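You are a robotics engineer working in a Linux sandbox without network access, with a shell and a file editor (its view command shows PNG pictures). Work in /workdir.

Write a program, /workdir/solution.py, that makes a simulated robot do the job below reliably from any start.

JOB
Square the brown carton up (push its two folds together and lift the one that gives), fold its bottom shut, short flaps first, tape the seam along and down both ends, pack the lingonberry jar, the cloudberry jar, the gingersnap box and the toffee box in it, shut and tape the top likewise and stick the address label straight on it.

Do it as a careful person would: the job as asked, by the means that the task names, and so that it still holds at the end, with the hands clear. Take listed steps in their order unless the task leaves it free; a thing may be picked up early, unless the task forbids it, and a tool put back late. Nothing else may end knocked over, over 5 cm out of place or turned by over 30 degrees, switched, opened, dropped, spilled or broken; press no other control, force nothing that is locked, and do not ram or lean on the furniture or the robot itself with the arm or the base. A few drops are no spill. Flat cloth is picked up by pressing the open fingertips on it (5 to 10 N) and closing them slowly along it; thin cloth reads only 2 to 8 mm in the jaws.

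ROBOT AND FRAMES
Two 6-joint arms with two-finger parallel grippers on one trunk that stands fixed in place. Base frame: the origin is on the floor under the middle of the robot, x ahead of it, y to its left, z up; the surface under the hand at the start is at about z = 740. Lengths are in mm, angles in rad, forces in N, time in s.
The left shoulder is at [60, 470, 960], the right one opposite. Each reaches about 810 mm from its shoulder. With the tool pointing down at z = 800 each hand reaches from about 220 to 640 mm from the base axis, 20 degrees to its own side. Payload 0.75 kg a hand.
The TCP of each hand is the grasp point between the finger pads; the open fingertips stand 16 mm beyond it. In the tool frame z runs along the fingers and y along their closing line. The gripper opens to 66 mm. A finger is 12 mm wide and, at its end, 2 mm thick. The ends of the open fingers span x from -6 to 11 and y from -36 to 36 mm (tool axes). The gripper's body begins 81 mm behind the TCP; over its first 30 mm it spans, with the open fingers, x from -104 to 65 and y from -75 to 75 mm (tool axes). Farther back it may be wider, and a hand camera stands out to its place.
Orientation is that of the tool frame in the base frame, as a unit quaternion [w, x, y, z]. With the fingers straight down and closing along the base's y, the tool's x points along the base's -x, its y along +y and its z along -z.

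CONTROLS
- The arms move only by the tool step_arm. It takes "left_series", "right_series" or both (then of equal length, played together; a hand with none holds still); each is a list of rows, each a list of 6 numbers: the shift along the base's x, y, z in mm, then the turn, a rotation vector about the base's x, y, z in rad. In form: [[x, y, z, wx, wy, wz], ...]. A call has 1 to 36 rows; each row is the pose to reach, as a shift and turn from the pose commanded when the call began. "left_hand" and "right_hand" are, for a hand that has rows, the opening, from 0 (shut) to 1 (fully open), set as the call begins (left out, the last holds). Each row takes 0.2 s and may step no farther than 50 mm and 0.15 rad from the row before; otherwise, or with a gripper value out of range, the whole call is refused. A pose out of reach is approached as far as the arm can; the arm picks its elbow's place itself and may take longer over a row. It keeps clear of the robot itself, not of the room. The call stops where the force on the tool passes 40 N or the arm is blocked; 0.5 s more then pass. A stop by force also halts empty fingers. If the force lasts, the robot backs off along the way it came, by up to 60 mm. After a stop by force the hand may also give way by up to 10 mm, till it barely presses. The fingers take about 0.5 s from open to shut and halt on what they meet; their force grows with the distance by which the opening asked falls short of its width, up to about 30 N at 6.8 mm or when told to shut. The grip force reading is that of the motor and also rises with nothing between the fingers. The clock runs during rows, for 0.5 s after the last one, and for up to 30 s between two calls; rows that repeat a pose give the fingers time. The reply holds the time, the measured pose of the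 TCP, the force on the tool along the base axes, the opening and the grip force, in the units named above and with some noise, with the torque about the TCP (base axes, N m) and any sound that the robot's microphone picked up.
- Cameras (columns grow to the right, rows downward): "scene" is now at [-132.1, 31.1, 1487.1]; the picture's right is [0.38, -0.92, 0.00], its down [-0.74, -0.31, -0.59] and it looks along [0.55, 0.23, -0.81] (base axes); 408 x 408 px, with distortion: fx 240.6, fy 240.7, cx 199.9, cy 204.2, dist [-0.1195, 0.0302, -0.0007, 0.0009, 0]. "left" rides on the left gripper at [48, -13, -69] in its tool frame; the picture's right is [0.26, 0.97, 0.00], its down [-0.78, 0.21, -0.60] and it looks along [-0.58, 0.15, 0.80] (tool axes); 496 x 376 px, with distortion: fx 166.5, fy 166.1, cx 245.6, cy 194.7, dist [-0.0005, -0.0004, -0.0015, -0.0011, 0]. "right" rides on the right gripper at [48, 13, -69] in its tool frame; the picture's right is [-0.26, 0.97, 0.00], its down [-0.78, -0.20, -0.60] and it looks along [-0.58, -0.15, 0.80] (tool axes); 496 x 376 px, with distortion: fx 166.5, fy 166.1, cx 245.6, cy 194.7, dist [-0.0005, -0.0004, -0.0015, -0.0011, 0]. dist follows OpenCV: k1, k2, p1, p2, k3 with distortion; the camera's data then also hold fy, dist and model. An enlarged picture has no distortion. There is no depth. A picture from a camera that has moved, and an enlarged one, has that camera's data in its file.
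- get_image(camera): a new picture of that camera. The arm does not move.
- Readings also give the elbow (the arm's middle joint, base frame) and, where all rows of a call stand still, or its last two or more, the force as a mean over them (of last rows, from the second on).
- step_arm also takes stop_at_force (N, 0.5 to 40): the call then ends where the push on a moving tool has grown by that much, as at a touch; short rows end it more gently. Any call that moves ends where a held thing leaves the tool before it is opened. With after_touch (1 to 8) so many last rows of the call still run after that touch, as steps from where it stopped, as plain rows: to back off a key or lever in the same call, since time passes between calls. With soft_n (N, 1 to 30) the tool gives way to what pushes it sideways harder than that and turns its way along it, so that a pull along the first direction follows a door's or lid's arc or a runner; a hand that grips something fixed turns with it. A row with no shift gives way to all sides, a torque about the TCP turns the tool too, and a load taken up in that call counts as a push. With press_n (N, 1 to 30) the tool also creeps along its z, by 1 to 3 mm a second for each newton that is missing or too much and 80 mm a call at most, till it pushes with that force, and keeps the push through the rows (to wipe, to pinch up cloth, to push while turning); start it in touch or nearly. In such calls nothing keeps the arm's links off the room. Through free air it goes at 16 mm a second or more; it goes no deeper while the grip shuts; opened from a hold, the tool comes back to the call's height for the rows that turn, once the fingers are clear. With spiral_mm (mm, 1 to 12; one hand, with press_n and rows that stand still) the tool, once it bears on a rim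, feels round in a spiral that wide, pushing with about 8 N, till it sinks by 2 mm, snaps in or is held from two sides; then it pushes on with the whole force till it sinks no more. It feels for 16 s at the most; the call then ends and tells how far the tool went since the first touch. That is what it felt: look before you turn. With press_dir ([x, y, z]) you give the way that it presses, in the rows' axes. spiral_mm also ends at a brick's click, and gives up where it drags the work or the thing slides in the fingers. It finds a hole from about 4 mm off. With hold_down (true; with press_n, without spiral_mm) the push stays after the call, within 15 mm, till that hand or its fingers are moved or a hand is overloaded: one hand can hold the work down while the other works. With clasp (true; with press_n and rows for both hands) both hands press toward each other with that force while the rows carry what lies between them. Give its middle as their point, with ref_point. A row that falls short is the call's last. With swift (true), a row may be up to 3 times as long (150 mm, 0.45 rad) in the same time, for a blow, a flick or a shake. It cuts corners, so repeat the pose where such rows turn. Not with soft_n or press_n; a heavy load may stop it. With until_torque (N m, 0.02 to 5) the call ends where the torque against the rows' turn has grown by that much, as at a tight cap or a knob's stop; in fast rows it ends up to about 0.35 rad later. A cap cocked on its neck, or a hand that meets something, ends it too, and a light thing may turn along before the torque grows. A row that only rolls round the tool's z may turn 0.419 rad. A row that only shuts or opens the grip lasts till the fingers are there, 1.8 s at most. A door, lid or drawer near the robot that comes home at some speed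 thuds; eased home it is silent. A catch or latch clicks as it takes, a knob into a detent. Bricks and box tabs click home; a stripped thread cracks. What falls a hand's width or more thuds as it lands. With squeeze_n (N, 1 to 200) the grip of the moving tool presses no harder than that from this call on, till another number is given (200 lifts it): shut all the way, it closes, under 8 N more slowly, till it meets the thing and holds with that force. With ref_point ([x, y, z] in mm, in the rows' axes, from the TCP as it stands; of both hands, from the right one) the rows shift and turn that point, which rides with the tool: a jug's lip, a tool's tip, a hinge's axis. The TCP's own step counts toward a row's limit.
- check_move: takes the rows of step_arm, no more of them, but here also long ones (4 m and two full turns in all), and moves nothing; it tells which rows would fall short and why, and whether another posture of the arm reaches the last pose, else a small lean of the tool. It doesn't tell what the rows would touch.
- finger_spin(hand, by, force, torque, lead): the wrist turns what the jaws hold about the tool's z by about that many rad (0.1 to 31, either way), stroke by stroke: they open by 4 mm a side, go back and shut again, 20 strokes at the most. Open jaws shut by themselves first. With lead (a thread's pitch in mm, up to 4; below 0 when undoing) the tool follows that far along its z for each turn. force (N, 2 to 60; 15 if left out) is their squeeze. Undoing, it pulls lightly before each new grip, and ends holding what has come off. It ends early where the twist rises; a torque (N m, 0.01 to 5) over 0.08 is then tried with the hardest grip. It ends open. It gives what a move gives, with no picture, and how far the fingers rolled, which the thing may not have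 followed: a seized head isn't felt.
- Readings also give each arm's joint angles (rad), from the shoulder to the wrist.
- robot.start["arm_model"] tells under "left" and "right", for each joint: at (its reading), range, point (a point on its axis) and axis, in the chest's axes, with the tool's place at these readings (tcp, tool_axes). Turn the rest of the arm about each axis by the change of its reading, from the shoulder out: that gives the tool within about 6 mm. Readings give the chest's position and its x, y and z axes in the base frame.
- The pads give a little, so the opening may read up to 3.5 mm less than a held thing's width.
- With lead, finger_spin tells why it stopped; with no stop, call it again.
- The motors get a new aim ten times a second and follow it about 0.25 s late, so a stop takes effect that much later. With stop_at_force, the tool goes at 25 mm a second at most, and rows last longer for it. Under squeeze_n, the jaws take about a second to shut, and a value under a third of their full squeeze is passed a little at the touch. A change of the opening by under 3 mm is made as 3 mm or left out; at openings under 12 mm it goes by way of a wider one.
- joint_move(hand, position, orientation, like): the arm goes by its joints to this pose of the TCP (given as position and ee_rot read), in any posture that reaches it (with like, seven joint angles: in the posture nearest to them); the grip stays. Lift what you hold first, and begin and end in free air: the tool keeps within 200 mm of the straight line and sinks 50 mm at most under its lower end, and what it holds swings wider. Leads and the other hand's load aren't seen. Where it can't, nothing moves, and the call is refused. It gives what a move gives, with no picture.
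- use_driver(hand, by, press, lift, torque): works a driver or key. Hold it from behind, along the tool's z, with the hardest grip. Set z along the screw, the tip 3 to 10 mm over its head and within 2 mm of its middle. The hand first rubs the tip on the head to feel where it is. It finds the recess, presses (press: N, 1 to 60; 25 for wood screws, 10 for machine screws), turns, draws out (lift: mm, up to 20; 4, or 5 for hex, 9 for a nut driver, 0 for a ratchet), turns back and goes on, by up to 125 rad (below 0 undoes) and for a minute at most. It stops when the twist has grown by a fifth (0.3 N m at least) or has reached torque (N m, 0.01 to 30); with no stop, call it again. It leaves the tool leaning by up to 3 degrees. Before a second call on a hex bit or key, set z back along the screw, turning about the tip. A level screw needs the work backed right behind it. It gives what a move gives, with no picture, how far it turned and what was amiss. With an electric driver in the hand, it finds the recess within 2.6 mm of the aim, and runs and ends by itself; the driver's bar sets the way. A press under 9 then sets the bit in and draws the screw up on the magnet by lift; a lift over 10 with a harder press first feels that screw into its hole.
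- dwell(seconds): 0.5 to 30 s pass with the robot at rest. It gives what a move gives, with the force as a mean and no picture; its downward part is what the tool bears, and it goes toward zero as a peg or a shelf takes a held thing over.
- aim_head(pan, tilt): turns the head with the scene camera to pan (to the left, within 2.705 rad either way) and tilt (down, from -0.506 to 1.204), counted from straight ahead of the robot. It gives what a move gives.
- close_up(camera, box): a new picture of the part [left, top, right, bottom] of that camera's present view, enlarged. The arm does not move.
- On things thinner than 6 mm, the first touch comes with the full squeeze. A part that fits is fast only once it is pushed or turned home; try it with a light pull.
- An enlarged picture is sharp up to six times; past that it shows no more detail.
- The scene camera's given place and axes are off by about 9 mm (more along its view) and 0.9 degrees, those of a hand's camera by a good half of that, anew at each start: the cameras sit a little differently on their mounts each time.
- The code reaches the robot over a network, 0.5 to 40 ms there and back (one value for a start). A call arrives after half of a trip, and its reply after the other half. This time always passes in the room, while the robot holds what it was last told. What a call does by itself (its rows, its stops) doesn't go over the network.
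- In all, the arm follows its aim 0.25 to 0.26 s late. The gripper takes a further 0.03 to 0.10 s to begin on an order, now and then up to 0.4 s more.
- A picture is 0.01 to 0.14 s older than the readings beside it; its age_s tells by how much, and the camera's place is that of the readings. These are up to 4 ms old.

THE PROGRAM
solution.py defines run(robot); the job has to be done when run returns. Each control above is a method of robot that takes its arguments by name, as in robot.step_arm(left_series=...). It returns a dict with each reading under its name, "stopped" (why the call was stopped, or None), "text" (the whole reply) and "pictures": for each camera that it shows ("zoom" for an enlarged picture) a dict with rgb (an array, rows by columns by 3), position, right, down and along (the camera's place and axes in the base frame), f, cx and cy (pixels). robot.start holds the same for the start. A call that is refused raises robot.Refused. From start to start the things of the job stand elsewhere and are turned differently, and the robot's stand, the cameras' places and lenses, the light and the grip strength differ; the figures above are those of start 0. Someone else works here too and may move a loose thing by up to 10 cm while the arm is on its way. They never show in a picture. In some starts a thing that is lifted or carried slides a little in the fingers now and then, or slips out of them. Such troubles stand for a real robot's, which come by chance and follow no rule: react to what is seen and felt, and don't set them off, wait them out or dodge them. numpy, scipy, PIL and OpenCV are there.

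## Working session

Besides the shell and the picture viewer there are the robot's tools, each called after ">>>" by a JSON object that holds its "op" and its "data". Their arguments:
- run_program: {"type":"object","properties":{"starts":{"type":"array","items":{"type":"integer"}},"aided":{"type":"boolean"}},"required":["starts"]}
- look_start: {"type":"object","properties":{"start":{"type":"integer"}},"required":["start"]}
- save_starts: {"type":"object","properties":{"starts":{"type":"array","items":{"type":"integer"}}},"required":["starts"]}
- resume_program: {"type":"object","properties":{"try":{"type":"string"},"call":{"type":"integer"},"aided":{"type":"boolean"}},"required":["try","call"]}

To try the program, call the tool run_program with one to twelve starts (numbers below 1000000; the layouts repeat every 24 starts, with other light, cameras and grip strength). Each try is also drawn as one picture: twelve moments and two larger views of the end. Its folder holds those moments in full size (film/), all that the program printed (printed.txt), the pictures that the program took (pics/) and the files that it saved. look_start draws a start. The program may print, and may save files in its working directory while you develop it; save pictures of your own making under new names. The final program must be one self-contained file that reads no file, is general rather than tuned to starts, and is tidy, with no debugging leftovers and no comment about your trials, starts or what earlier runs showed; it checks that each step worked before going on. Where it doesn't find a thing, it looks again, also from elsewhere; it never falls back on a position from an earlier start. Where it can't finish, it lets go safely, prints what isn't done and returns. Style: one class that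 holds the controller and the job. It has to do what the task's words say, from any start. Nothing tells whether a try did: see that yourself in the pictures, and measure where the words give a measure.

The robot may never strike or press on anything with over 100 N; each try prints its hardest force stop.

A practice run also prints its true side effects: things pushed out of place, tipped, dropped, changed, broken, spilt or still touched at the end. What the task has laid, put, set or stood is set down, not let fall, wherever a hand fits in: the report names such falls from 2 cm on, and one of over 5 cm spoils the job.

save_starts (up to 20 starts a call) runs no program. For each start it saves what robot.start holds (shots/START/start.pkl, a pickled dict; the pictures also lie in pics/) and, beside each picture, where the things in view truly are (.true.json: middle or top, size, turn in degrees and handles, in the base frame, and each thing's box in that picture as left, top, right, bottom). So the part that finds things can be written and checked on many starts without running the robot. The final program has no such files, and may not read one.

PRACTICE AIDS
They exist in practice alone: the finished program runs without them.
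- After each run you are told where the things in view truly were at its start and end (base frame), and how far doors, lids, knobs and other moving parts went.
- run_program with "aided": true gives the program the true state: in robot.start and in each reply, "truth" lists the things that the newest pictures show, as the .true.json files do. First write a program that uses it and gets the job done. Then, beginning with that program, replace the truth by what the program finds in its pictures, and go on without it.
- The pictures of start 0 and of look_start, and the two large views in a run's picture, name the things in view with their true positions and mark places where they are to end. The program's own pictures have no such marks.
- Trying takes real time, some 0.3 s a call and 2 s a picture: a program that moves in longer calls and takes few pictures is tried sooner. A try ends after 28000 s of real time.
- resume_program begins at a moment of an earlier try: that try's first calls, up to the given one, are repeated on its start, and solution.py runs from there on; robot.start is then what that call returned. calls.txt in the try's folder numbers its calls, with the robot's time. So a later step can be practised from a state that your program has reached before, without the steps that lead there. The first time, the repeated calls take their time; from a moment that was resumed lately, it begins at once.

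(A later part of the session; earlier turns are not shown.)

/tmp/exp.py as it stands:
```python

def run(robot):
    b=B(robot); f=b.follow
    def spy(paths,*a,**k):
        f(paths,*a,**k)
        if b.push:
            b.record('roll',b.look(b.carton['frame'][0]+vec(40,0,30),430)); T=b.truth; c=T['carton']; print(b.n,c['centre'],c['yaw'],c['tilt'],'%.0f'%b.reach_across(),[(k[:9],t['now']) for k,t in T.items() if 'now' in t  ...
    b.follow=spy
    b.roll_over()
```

View /workdir/pics/m.png

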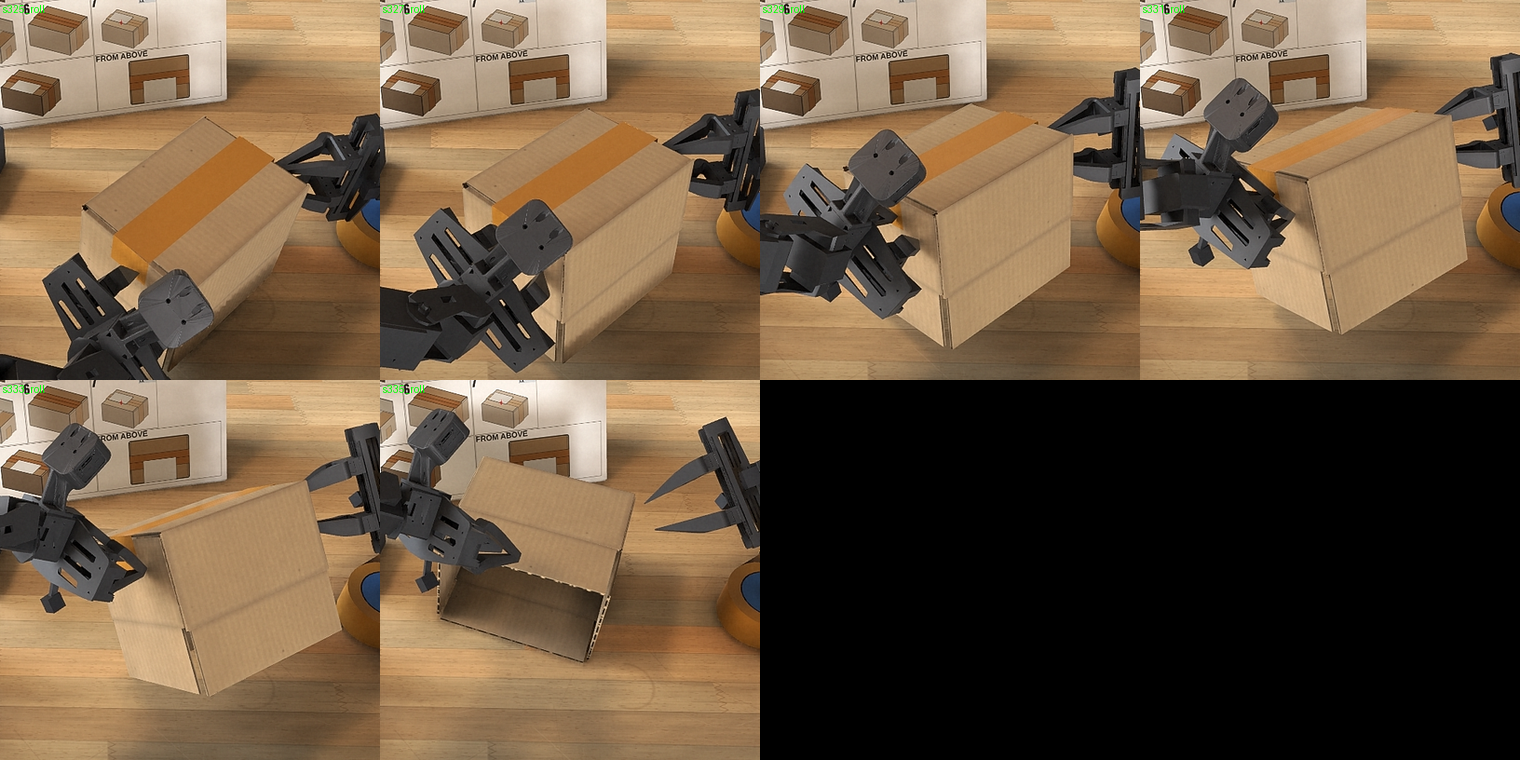

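```bash
cd /workdir/dev; wc -l c*.py dev.py; cat go.sh e.sh; cat c4_shape.py
```

```text
   269 c0_geom.py
   211 c1_motion.py
   148 c2_cal.py
   226 c3_plan.py
   514 c4_shape.py
   550 c5_job.py
   222 c6_see.py
    87 c7_fit.py
   169 c8_look.py
    60 cal.py
   154 dev.py
  2610 total
#!/bin/bash
# go.sh 'python settings' [state] [exp.py]
(echo "$1"; cat /workdir/dev/${3:-f1.py}) > /tmp/exp.py; cd /workdir/dev; python3 mk.py /tmp/exp.py $2
#!/bin/bash
cd /workdir/dev; (echo "from ed import *"; cat) | python3 -

CARD = 3.5
SIZES = dict(zip(ITEMS, (vec(85, 50, 40), vec(70, 45, 35), vec(52, 52, 66), vec(52, 52, 66))))
SIDES = ('near', 'right', 'far', 'left')
END = 103.5                                 # from the carton's middle to the outside of an end wall
BOTTOM_UP, UPRIGHT = 175.0, 105.5           # height of the shut end above the table
ROLLER, ROLLER_RADIUS = vec(141.5, -50.5, 0), 12.0
FIRST, LAST = 158.0, -168.0                 # where the roller begins and ends on the carton's outline
SPLAYED = vec(-58, 0, -58, 0)                # where the flaps rest while the carton is packed
ASTRIDE = 58.0                              # the opening of the hand that folds the bottom's first long flap
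TAPING = {'left': 1, 'right': -1}           # the sides to which the wrists are bent
FLAT = 12.0                                 # the lean up to which the carton counts as flat
HANDLE = 22.0                               # the width of the tape gun's handle
LABEL = vec(76, 114)
LABEL_PLACE = -26.0                         # how far from the seam its middle goes
LABEL_PINCH = 14.0                          # how far the fingertips reach onto it
GUN_HEIGHT = 29.0                           # of its middle plane when it lies on its side
GUN = [block((-153, -29, -18), (-14, -7, 18)), block((-14, -16, -27), (94, 33, 29)), block((16, -46, -27), (64, 63, 29)),
       block((-2, -34, -27), (82, 51, 29)), block((70, -45, -29), (135, -20, 29)), block((128, -63, -29), (154, -26, 29))]
GUN_PINCH = (vec(-38, -18, -4), tool(180))  # the hand on the handle, its camera toward the nose
GUN_GRASP = relative(GUN_PINCH, (np.zeros(3), np.eye(3)))


def lying_carton(x, y, yaw, lean=90.0, shut=False):
    """The carton on a long wall whose middle is at x, y; its `upper` end faces the robot."""
    floor = (vec(x, y, TABLE), rz(yaw))
    return {'floor': floor, 'frame': within(floor, (vec(70 * cos(lean), 0, CARD + 70 * sin(lean)), rx(90))), 'lean': lean,
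            'upper': np.zeros(4), 'lower': np.full(4, 90.0 * shut), 'top': None}


def yaw_of(frame):
    return bearing(frame[1][:, 0])


def squared(flat, shove):
    return lying_carton(*(flat['floor'][0] + shove * flat['floor'][1][:, 0])[:2], yaw_of(flat['floor']))


def item_boxes(name, frame):
    x, y, z = SIZES[name] / 2
    if 'jar' in name:
        return placed(frame, [(np.zeros(3), rz(a), vec(x, 0.42 * y, z)) for a in (0, 45, 90, 135)])
    return placed(frame, [block((-x, -y, -z), (x, y, z))])


def standing_carton(x, y, yaw, top, upper=(0, 0, 0, 0), lean=90.0):
    floor = (vec(x, y, TABLE), rz(yaw))
    return {'floor': floor, 'frame': raised(floor, top - 54), 'lean': lean, 'upper': vec(*upper),
            'lower': np.full(4, 90.0 * (top == UPRIGHT)), 'top': top}


def carton_panels(carton):
    """Walls and flaps as boxes, by side and part."""
    slant = 70 * vec(cos(carton['lean']), sin(carton['lean']), 0)
    panels = {}
    for k, side in enumerate(SIDES):
        long, way = k % 2 == 0, 1 if k in (1, 2) else -1
        half, height = (100, 50.5) if long else (70, 47.0)
        wall = within(carton['frame'], (way * (slant if long else vec(100, 0, 0)),
                                        rz(180 * (k // 2) + (0 if long else carton['lean']))))
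        panels[side, 'wall'] = placed(wall, [block((-half, -CARD, -height), (half, 0, height))])[0]
        for part, way in (('upper', 1), ('lower', -1)):
            hinge = within(wall, (way * height * UP, rx(-way * carton[part][k])))
            panels[side, part] = placed(hinge, [block((2.5 - half, -CARD, 0), (half - 2.5, 0, 70 * way))])[0]
    return panels


def carton_boxes(carton, *without):
    """The carton's panels, but for the upper flaps of the sides named."""
    return [b for (side, part), b in carton_panels(carton).items() if part != 'upper' or side not in without]


def on_floor(carton, poses):
    """A list of {hand: pose} in the carton's floor frame as a path for each hand."""
    return {h: [within(carton['floor'], p[h]) for p in poses] for h in poses[0]}


def lifted(poses, by):
    return {h: raised(p, by) for h, p in poses.items()}


def facing(hand, dip, skew=0.0, roll=0.0):
    """Tool axes, in the carton's floor frame, of a hand that points at the carton from its own end."""
    return tool(90 + 90 * SIDE[hand] + skew, dip, roll)


def carried(carton, goal, lift):
    """The carton's frames on the way to a goal frame, with its lowest edge `lift` above the table."""
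    corners = (skin(carton_boxes(carton), 500) - carton['frame'][0]) @ carton['frame'][1]
    frames = [between(carton['frame'], goal, part) for part in np.linspace(0, 1, 9)]
    return [carton['frame'], *[(vec(*p[:2], TABLE + lift - (corners @ r[2]).min()), r) for p, r in frames], goal]


def outline(top, way):
    """The roller's middle, and the outward normal, `way` mm from the middle of the seam, over the edge and down the end."""
    flat, radius = END - 6, ROLLER_RADIUS + 5
    angle = np.clip((abs(way) - flat) / radius, 0, math.pi / 2)
    normal = vec(np.sign(way) * math.sin(angle), 0, math.cos(angle))
    down = max(0.0, abs(way) - flat - radius * math.pi / 2)
    return vec(np.clip(way, -flat, flat), 0, top - 5 - down) + radius * normal, normal


def leading(axes, normal, spots):
    """Of the tool's spots the one that first meets a face with this normal."""
    return min(spots, key=lambda s: normal @ axes @ vec(*s))


def span(frames, carton):
    """Points on the carton at each of its frames."""
    points = (skin(carton_boxes(carton), 45) - carton['frame'][0]) @ carton['frame'][1]
    return np.array([p + points @ r.T for p, r in frames])


class Moves:
    # ------------------------------------------------- the hands at the carton
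    # Poses are in the carton's floor frame: x along it to the right, y away from the robot, z up from the table.

    @staticmethod
    def at_fold(hand, lean, squeeze, shove, across, dip, skew):
        """The left fingertips stop the left fold, and the right ones push the right fold up along its arc, while both
        shove the carton to the right. Past square, it rocks up on its right lower edge between them."""
        rock = np.interp(lean, (108, 150), (0, 34))
        along, out = (vec(cos(a), 0, sin(a)) for a in (lean - rock, lean - rock + 90))
        if hand == 'left':
            dip = np.interp(lean, (30, 80, 90, 112, 150), (dip, 42, 42, 37, 15))
            point = vec(min(0, 1.3 * squeeze) - np.interp(lean, (45, 88), (200, 202)), 0, 10.5 * cos(dip))
            if lean > 88:
                point = 200 * vec(-cos(rock), 0, sin(rock)) + 11 * along + 0.5 * out + 4 * UP
        else:
            dip, skew = np.interp(lean, (10, 30), (dip, 55)), np.interp(lean, (20, 80), (skew, 0))
            point = 140 * along + vec(-squeeze, 0, 2)
            if lean > 88:
                point = np.interp(lean, (115, 135), (140, 130)) * along + 3 * out + 4 * UP
        return reaching(vec(100 + np.interp(lean, (30, 80), (0, shove)), across, 0) + point, facing(hand, dip, -SIDE[hand] * skew), TOE)

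    @staticmethod
    def on_flat(hand, x, dip, skew):
        return reaching(vec(x, 0, np.interp(x, (-100, 40), (7, 12))), facing(hand, dip, skew), HEEL)

    @staticmethod
    def at_short_flap(hand, top, angle, skew):
        """The upper finger of the open hand on a short flap; the lower one stays outside the wall."""
        dip, radius = np.interp(angle, (90, 135, 145), (58, 66, 70)), np.interp(angle, (90, 105), (52, 50))
        side = SIDE[hand]
        axes = facing(hand, dip, skew, 90 * side)
        normal = vec(side * cos(angle), 0, sin(angle))
        point = vec(side * (100 - radius * sin(angle)), 0, top - 7 + radius * cos(angle)) + CARD * normal
        return reaching(point, axes, leading(axes, normal, [(5, y * np.sign(axes[2, 1]), TIP) for y in (33, 35)]))

    @staticmethod
    def at_long_flap(hand, top, angle, radius, side, skew, dip, inside=False):
        """The shut hand on the near flap (side -1) or on the far one. A flap that leans out is lifted by its edge."""
        axes = facing(hand, dip, skew * side * SIDE[hand])
        normal = vec(0, side * cos(angle), sin(angle))
        point = vec(SIDE[hand] * np.interp(angle, (45, 80), (0, 8)), side * (70 - radius * sin(angle)), top - CARD + radius * cos(angle))
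        corners = [(x, y, TIP) for x in (TOE[0], HEEL[0]) for y in (-3, 3)]
        if inside:
            return reaching(point, axes, leading(axes, -normal, corners))
        if angle < 0:
            point, normal = vec(0, side * (70 - 76 * sin(angle)), top - CARD + 70 * cos(angle) + radius - 70), vec(0, side, 0)
        return reaching(point + CARD * normal, axes, leading(axes, normal, corners))

    @staticmethod
    def astride(hand, top, angle, radius, side, skew, dip):
        """The inner finger of the open hand on a long flap; the outer one, lower down, keeps the wall from giving way."""
        axes = rx(-22 * side) @ facing(hand, dip, skew * side * SIDE[hand])
        normal = vec(0, side * cos(angle), sin(angle))
        point = vec(SIDE[hand] * 6, side * (70 - radius * sin(angle)), top - CARD + radius * cos(angle)) + CARD * normal
        inner = -side * np.sign(axes[1, 1]) * (ASTRIDE / 2 + 1)
        return reaching(point, axes, leading(axes, normal, [(x, inner, TIP) for x in (TOE[0], HEEL[0])]))

    @staticmethod
    def on_top(top, height, x, y, skew, dip):
        """The open left hand on the shut flaps."""
        return reaching(vec(x, y, top + height), facing('left', dip, skew), HEEL)

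    @staticmethod
    def at_seam(grasp, top, way, lean, off=0.0, y=0.0, tilt=0.0):
        """The right hand with the gun's roller `off` the carton's outline; at lean 0 the gun's nose points down.
        On the left end wall, a tilt lifts the wrist."""
        middle, normal = outline(top, way)
        axes = rx(-np.interp(lean, (35, 60), (0, tilt))) @ np.column_stack([(sin(lean), 0, -cos(lean)), (cos(lean), 0, sin(lean)), (0, -1, 0)])
        return carrier((middle + off * normal + vec(0, y, 0) - axes @ ROLLER, axes), grasp)

    def cutting(self, grasp, top):
        """The gun so far above the tape's end that its blade has cut the tape."""
        return raised(self.at_seam(grasp, top, LAST, 65, 22), 150)

    @staticmethod
    def at_end_wall(hand, squeeze, roll, tilt):
        """In the carton's own frame: the fingertips on an end wall, near the shut bottom."""
        side = SIDE[hand]
        axes = facing(hand, 0, 0, -side * roll) @ ry(tilt)
        return reaching(vec(side * (END - squeeze), -24, 16), axes, leading(axes, vec(side, 0, 0), [TOE, HEEL]))

    # ------------------------------------------------------------ the variants

    @staticmethod
    def ways_of_each(carton, keys, poses):
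        """For each hand its variants: poses(hand, *key) in the carton's floor frame, entered from above."""
        def ways(hand):
            for key in keys[hand]:
                path = [within(carton['floor'], p) for p in poses(hand, *key)]
                yield key, [raised(path[0], 55), *path]
        return {h: ways(h) for h in keys}

    def drag_ways(self, carton, goal):
        """Fingertips press on the flat carton and drag it; it takes both hands to turn it."""
        frames = [relative(carton['floor'], between(carton['floor'], goal['floor'], t)) for t in np.linspace(0, 1, 5)]
        spots = {'left': -40, 'right': 160} if abs(yaw_of(frames[-1])) > 5 else {'right': 80}
        frames = frames if len(spots) == 2 else [(position, np.eye(3)) for position, _ in frames]
        keys = {h: [(x, d, s) for d in (70, 55, 45) for s in (0, 25, 50, -25)] for h, x in spots.items()}
        return self.ways_of_each(carton, keys, lambda h, *key: [within(f, self.on_flat(h, *key)) for f in frames])

    def square_ways(self, carton, shove):
        def ways(across):
            keys = {h: [(across, d, s) for s in (0, 20, 38) for d in dips] for h, dips in (('left', (66, 62)), ('right', (55, 62)))}
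            return self.ways_of_each(carton, keys, lambda h, *key: [self.at_fold(h, *s, shove, *key) for s in stations])

        stations = [(carton['lean'], -14)] + [s for s in ((10, 8), (30, 5), (80, 2), (110, 0), (130, 0), (146, 0)) if s[0] > carton['lean']]
        return tuple(map(ways, (0, -25, 25)))

    def short_flap_ways(self, carton):
        return self.ways_of_each(carton, dict.fromkeys(HANDS, ((0,), (12,), (-12,), (-22,))),
                                 lambda h, skew: [self.at_short_flap(h, carton['top'], a, skew) for a in (-25, 30, 90, 135, 160)])

    def long_flap_path(self, carton, hand, side, skew, dip, x=0.0):
        top, start = carton['top'], min(0, carton['upper'][1 + side])
        stations = [(part * start, 55) for part in (1, 0.7, 0.35) if start < -12 or part == 1]
        stations += [(0, 55), (20, 55), (45, 55), (60, 52), (75, 50), (95, 48)]
        path = [self.at_long_flap(hand, top, *station, side, skew, dip) for station in stations]
        outside = path[0][0] + vec(0, 20 * side, -2), path[0][1]
        return [within(carton['floor'], (p + vec(SIDE[hand] * x, 0, 0), r)) for p, r in (raised(outside, 70), outside, *path)]

    def astride_path(self, carton, hand, side, skew, dip):
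        stations = ((min(0, carton['upper'][1 + side]), 55), (20, 55), (45, 54), (60, 50), (75, 46), (95, 43))
        path = [self.astride(hand, carton['top'], *station, side, skew, dip) for station in stations]
        outside = path[0][0] + vec(0, 20 * side, -2), path[0][1]
        return [within(carton['floor'], pose) for pose in (raised(outside, 70), outside, *path)]

    def long_flap_ways(self, carton, hand, side):
        for x, dip, skew in itertools.product((0, 16, 32), (50, 60), (12, 0, 25, -12)):
            yield (skew, dip, x), {hand: self.long_flap_path(carton, hand, side, skew, dip, x)}

    def second_flap_rooms(self, carton, without=()):
        """For each hand and side that the long flaps may be begun with, the room for the other hand on the other side."""
        return {(h, side): self.room_for(self.long_flap_ways(carton, OTHER[h], -side), 0, -30, without) for side in (-1, 1) for h in HANDS}

    def first_flap_ways(self, carton, without=()):
        """One hand folds a long flap. Meanwhile the other one holds the empty carton by the opposite flap,
        or keeps both short flaps of the packed one down."""
        top, panels, rooms = carton['top'], carton_panels(carton), self.second_flap_rooms(carton, without)
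        rooms = {(h, side): room for (h, side), room in rooms.items() if carton['upper'][1 - side] < max(15, carton['upper'][1 + side] + 1)}
< truncated lines 272-304 >
...void, walls, 22, gun).min() + 10)
            if room > best[0] and best[0] < 15:
                poses = [within(carton['floor'], self.on_top(top, -6, *hold)) for hold in holds]
                left, reach = inverse('left', *map(np.array, zip(*poses)), TAPING['left'])
                reach = np.minimum(reach, self.clearance('left', left, avoid, walls, 66, []) - 4) + 10
                apart = self.clearance('left', left, [], self.arm_boxes('right', right[1], 22, gun), 66, []) - 4
                rooms = np.minimum(np.minimum(apart, reach), room)
                k = np.argmax(rooms + 0.05 * np.minimum(apart, 50))
                best = max(best, (rooms[k], lean, tilt, holds[k]), key=lambda b: b[0])
        return best

    def pinch_ways(self, carton, goal):
        """A hand pinches a flap and carries the carton to its goal."""
        frames = carried(carton, goal['frame'], 12)
        panels = carton_panels(carton)
        pinches = [(h, 2, 'upper', 0, facing(h, dip)) for h in HANDS[::-1] for dip in (70, 55, 85)]
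        if goal['top'] is None:
            pinches = [(h, k, part, 50 * (k - 2), rx(-90) @ tool(heading, dip)) for h in HANDS[::-1] for k in (2 - SIDE[h], 2 + SIDE[h])
                       for part in ('upper', 'lower') if not carton[part][k] > 30 for dip in (85, 68) for heading in (90, -90)]
        elif carton['top'] is None:
            pinches += [(h, 2 - SIDE[h], 'upper', across * SIDE[h], rx(-90) @ tool(90, dip)) for h in HANDS[::-1]
                        for dip, across in ((48, -13), (35, 5), (25, 25))]
        for key, (hand, k, part, across, axes) in enumerate(pinches):
            pinch = within(relative(carton['frame'], panels[SIDES[k], part]), (vec(across, 0, 18 if part == 'upper' else -18), rz(-90 * k) @ axes))
            path = [within(f, pinch) for f in frames]
            entry = backed((path[0][0] + 20 * carton['frame'][1][:, 2] * (goal['top'] is not None), path[0][1]), 36)
            yield key, {hand: [entry, *path, raised(path[-1], 50)]}

    def roll_over_ways(self, carton, goal):
        """The hands clasp the carton by its ends and roll it away from the robot onto its side."""
        frames = carried(carton, (goal['frame'][0], goal['frame'][1] @ rx(180)), 16)

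        def ways(hand):
            for key in [(roll, tilt) for tilt in (12, 24, 33, -24) for roll in (60, 90, 30, 10)]:
                loose = self.at_end_wall(hand, -22, *key)
                path = [within(frames[0], loose), *[within(f, self.at_end_wall(hand, 0, *key)) for f in frames], within(frames[-1], loose)]
                yield key, [raised(path[0], 40), *path, raised(path[-1], 40)]
        return {h: ways(h) for h in HANDS}

    @staticmethod
    def gun_ways(gun, grasp=GUN_GRASP):
        """The right hand takes the lying gun by its handle and rolls it up on its nose, so that it can't swivel."""
        for skew, lean in ((0, 0), (6, 0), (-6, 0), (6, 6), (12, 6), (12, 12), (16, 16), (-12, 0)):
            path = [carrier((vec(*gun[0][:2], TABLE + 63 * sin(a) + GUN_HEIGHT * cos(a)), gun[1] @ rx(a)), grasp) for a in (0, 22, 34, 46, 58, 66)]
            first = path[0][0] + 20 * sin(lean) * UP, gun[1] @ rx(lean) @ rz(skew) @ gun[1].T @ path[0][1]
            yield (skew, lean), {'right': [raised(first, 70), first, *path[1:-1], raised(path[-1], 130)]}

    @staticmethod
    def item_grasp(name, dip):
        """The tool's pose in an item's frame."""
        return vec(0, 0, SIZES[name][2] / 2 - (12 if 'jar' in name else 11)), tool(0, dip)

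    def item_ways(self, hand, name, frame, dips):
        """Down onto an item, or onto its place, from above."""
        toward = bearing(frame[0] - shoulder_of(hand))
        yaws = toward + np.arange(0, 360, 30) if 'jar' in name else yaw_of(frame) + vec(0, 180)
        for dip in dips:
            for yaw in sorted(yaws, key=lambda a: abs(wrap(a - toward))):
                pose = within((frame[0], rz(yaw)), self.item_grasp(name, dip))
                yield dip, {hand: [raised(pose, 75), pose]}

    def packing_ways(self, name, dips=(78, 85, 70, 62)):
        """The jars go in the middle, and the boxes at the ends, where the hand has to lean inward with them."""
        half, end = SIZES[name] / 2, 1 - 2 * (ITEMS.index(name) % 2)
        for dip, heading in itertools.product(dips, (90, -90)):
            if 'jar' in name:
                frames = [(vec(0, y * end, 5 + half[2]), rz(heading)) for y in (32, 30)]
            else:
                frames = [within((vec(x * end, y * np.sign(heading), 8), ry(-lean * end)), (vec(end * half[1], 0, half[2]), rz(heading)))
                          for x, lean in ((42, 22), (39, 22), (41, 26), (38, 18)) for y in (60 - half[0], 50 - half[0])]
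            for frame in frames:
                frame = within(self.carton['floor'], frame)
                pose = within(frame, self.item_grasp(name, dip))
                yield (dip, frame), {'right': [raised(pose, 185), raised(pose, 60), pose]}

    @staticmethod
    def label_grasp(skew, dip, roll):
        """The tool's pose in the frame of the label's pinched end; x runs along the label."""
        return reaching(np.zeros(3), tool(skew, dip, roll), (4, 0, TIP))

    def peel_ways(self, label):
        """The left hand pinches the end of the label that hangs over the feeder's edge, and draws it off."""
        end = within(label, (vec(0, LABEL_PINCH - LABEL[1] / 2, 0), rz(90)))
        for dip, skew, roll in itertools.product((12, 20), (0, -15, 15, -30, 30, -45), (90, -90)):
            pose = within(end, self.label_grasp(skew, dip, roll))
            path = [raised(backed(pose, 45), 30), backed(pose, 45), pose, raised(pose, 60), raised(pose, 130)]
            yield (skew, dip, roll), {'left': path}

    def over_top(self, key, y, height, slope, x=0.0):
        """The left hand with the label's pinched end at a height over the carton, and the label sloping down from it."""
        end = vec(x + LABEL_PINCH - LABEL[1] / 2, y, UPRIGHT + height), ry(slope)
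        return within(end, self.label_grasp(*key))

    def on_label(self, x, y, skew, dip):
        return reaching(vec(x, y, UPRIGHT), facing('right', dip, skew), HEEL)

    def wipe_ways(self, y):
        for dip, skew in itertools.product((55, 65, 45), (0, 12, -12)):
            yield (skew, dip), {'right': [within(self.carton['floor'], self.on_label(x, y, skew, dip)) for x in (50, -52)]}

    # -------------------------------------------------------------- the places

    def foot_room(self, carton, frames, without=()):
        """How far the carton keeps from other things at these frames."""
        return gaps(span(frames, carton), self.obstacles('carton', *without)).min()

    def carrying_room(self, carton, goal):
        """The room on the way to a goal; the carton needn't keep farther from anything than it is now."""
        frames = carried(carton, goal['frame'], 12)
        return min(self.foot_room(carton, frames[1:]) + max(5, 15 - self.foot_room(carton, frames[:1])), self.foot_room(goal, frames[-1:]) + 5)

    @staticmethod
    def best_of(candidates, tests, enough, least=-12.0):
        """The first candidate that has enough room in all tests, else the one with the most: its room and itself."""
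        best = (least, None)
        for candidate in candidates:
            room = np.inf
            for test in tests:
                room = min(room, test(candidate, best[0] + 1))
                if room <= best[0] + 1.5:
                    break
            else:
                best = (room, candidate)
                if room >= enough:
                    break
        return best

    def room_for(self, ways, opening, beat, without=(), **options):
        return self.choose(ways, self.obstacles('carton', *without), [], 12, beat, openings=dict.fromkeys(HANDS, opening), **options)[0]

    def standing_place(self, lying, top, beat=-12.0):
        """Where a lying carton can be stood up."""
        x, y = lying['floor'][0][:2]
        yaw = yaw_of(lying['floor'])
        places = (standing_carton(u, v, w, top) for w in (yaw, -90) for v in (y, y + 40, y - 40) for u in (330, 300, 360, 275))
        return self.best_of(places, [lambda c, b: self.carrying_room(lying, c),
                                     lambda c, b: self.room_for(self.pinch_ways(lying, c), 30, max(b, beat))], 10)

    def squaring_place(self, flat):
        """Where there is room to square the flat carton up, best also to stand it up, and how far to shove it."""
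        x, y = within(flat['floor'], (vec(70, 0, 0), np.eye(3)))[0][:2]
        yaw = yaw_of(flat['floor'])
        moves = sorted(itertools.product(range(310, 491, 20), range(-160, 161, 20), {-90, -80, -70, -100, yaw}),
                       key=lambda m: math.hypot(m[0] - 440, m[1], 2 * (m[2] - yaw), 2 * (m[2] + 80)))
        places = [lying_carton(u - 70 * cos(w), y + v - 70 * sin(w), w, flat['lean']) for u, v, w in moves]
        least = min(self.foot_room(flat, [flat['frame']]) - 1, 8)
        places = [flat] + [c for c in places if self.foot_room(flat, [between(flat['frame'], c['frame'], t) for t in (0.3, 0.6, 1)]) >= least]
        tests = [lambda c, b: self.room_for(self.square_ways(*c), 0, b),
                 lambda c, b: np.inf if c[0] is flat else self.room_for(self.drag_ways(flat, c[0]), 66, b),
                 lambda c, b: self.foot_room(squared(*c), [squared(*c)['frame']]) - 5,
                 lambda c, b: self.standing_place(squared(*c), BOTTOM_UP, b)[0]]
        best = self.best_of(((c, shove) for c in places if c['floor'][0][0] > 400 for shove in (45, 0, 80)), tests, 7, 4)
        return best if best[1] else self.best_of(((c, shove) for c in places for shove in (45, 0, 80)), tests[:3], 7)

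    def turning_place(self, lying, top):
        """Where the lying carton can be stood up: where it lies, or else where it can be carried."""
        y = lying['floor'][0][1]
        places = (lying_carton(u, y + v, w, lying['lean'], top == UPRIGHT)
                  for v in (0, 50, -50, 100) for w in (-45, -25, -70) for u in (400, 430, 370, 460))
        return self.best_of(itertools.chain([lying], places), [
            lambda c, b: np.inf if c is lying else self.carrying_room(lying, c),
            lambda c, b: np.inf if c is lying else self.room_for(self.pinch_ways(lying, c), 30, b),
            lambda c, b: self.standing_place(c, top, b)[0] + 6 * (c is lying)], 11)

    def lying_place(self, carton, beat=-12.0):
        """Where the carton, its bottom taped, can be rolled over and then stood up."""
        y = carton['floor'][0][1]
        places = (lying_carton(u, y + v, w, shut=True) for w in (-70, -85) for v in (-30, 0, -70) for u in (420, 400, 445, 380, 470))
        return self.best_of(places, [
            lambda c, b: self.foot_room(carton, carried(carton, (c['frame'][0], c['frame'][1] @ rx(180)), 16)[1:]) + 5,
            lambda c, b: self.room_for(self.roll_over_ways(carton, c), 32, max(b, beat)),
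            lambda c, b: self.standing_place(c, UPRIGHT, max(b, beat))[0]], 10)

    def working_place(self, top):
        """Where the hands have room to shut and tape the carton."""
        gone = ITEMS if top == UPRIGHT else ()
        free = self.obstacles('carton', 'gun', *gone)
        grips = {'left': 66, 'right': 22}
        shut = lambda c: {**c, 'upper': np.full(4, 90.0)}
        opened = lambda c: {**c, 'upper': SPLAYED * (top == UPRIGHT)}
        tests = [lambda c, b: self.foot_room(c, [c['frame']]) + 5,
                 lambda c, b: self.room_for(self.pinch_ways(c, c), 30, b - 5) + 5,
                 lambda c, b: self.last_end_way(shut(c), GUN_GRASP, free, min(b, 14))[0],
                 lambda c, b: self.room_for(self.short_flap_ways(c), 66, b, gone) + 5,
                 lambda c, b: max(self.second_flap_rooms(opened(c), gone).values()) + 5,
                 lambda c, b: self.room_for(self.first_flap_ways(opened(c), gone), 50, b - 5, gone) + 5,
                 lambda c, b: self.choose(self.first_end_ways(shut(c), GUN_GRASP), free, carton_boxes(shut(c)), 20, b, openings=grips,
                                          held={'right': placed(GUN_GRASP, GUN)}, bends=TAPING)[0]]
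        if top == BOTTOM_UP:
            tests.append(lambda c, b: self.lying_place(shut(c), b - 5)[0] + 5)
        else:
            tests.append(lambda c, b: self.room_for(self.splay_ways(c), 0, b - 5) + 5)
        spots = sorted(itertools.product(range(300, 421, 20), range(-220, -39, 20), (-42, -50, -58, -66)),
                       key=lambda s: math.hypot(s[0] - 360, s[1] + 130, 4 * (s[2] + 50)))
        return self.best_of((standing_carton(*s, top) for s in spots), tests, 11 if top == BOTTOM_UP else 6.5)

    def packing_way(self, name, dips=(78, 85, 70, 62)):
        sides = [b for (_, part), b in carton_panels(self.carton).items() if part != 'lower']
        avoid, best = self.obstacles('carton', name) + sides, (-np.inf,)
        for dip in dips:
            held = placed(relative(self.item_grasp(name, dip), (np.zeros(3), np.eye(3))), [block(-SIZES[name] / 2, SIZES[name] / 2)])
            found = self.choose(self.packing_ways(name, [dip]), avoid, [], 6, openings={'right': SIZES[name][1] + 8},
                                held={'right': [] if 'jar' in name else held}, bends={'right': 1})
            best = max(best, found, key=lambda f: f[0])
        return best

    def item_room(self, hand, name, frame, dips, beat=-np.inf):
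        return self.choose(self.item_ways(hand, name, frame, dips), self.obstacles(name), [], 8, beat,
                           openings={hand: min(66, SIZES[name][1] + 16)}, bends={hand: 1})

    def passing_place(self, name, dip):
        """Where the left hand can set an item down for the right hand to take it at this dip."""
        start, half = self.things[name], SIZES[name] / 2
        dips = [d for d in (75, 60, 48) if self.item_room('left', name, start, [d], 0)[0] > 1]
        others = self.obstacles(name, 'board')

        def places():
            for x, y in sorted(itertools.product(range(240, 481, 20), range(-220, 161, 20)), key=lambda p: math.hypot(p[0] - 300, p[1])):
                for yaw in (0,) if 'jar' in name else (-90, -65, -115, -40):
                    points = vec(x, y, TABLE + 4) + skin([block(-half * (1, 1, 0), half * (1, 1, 0))], 30) @ rz(yaw).T
                    board = gaps(points[:, None], self.world['board'])
                    if board.min() > 10 or gaps((points[:, None] + vec(x, y, TABLE + 4)) / 2, self.world['board']).max() < -3.9:
                        level = TABLE + (0 if board.min() > 10 else 8)
                        if gaps((points + 15 * UP)[None], others)[0] > 18:
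                            yield vec(x, y, level + half[2]), rz(yaw)

        room, place = self.best_of(places(), [lambda f, b: self.item_room('right', name, f, [dip], b)[0],
                                              lambda f, b: self.item_room('left', name, f, dips, b)[0]], 8)
        return room, place, dips
```

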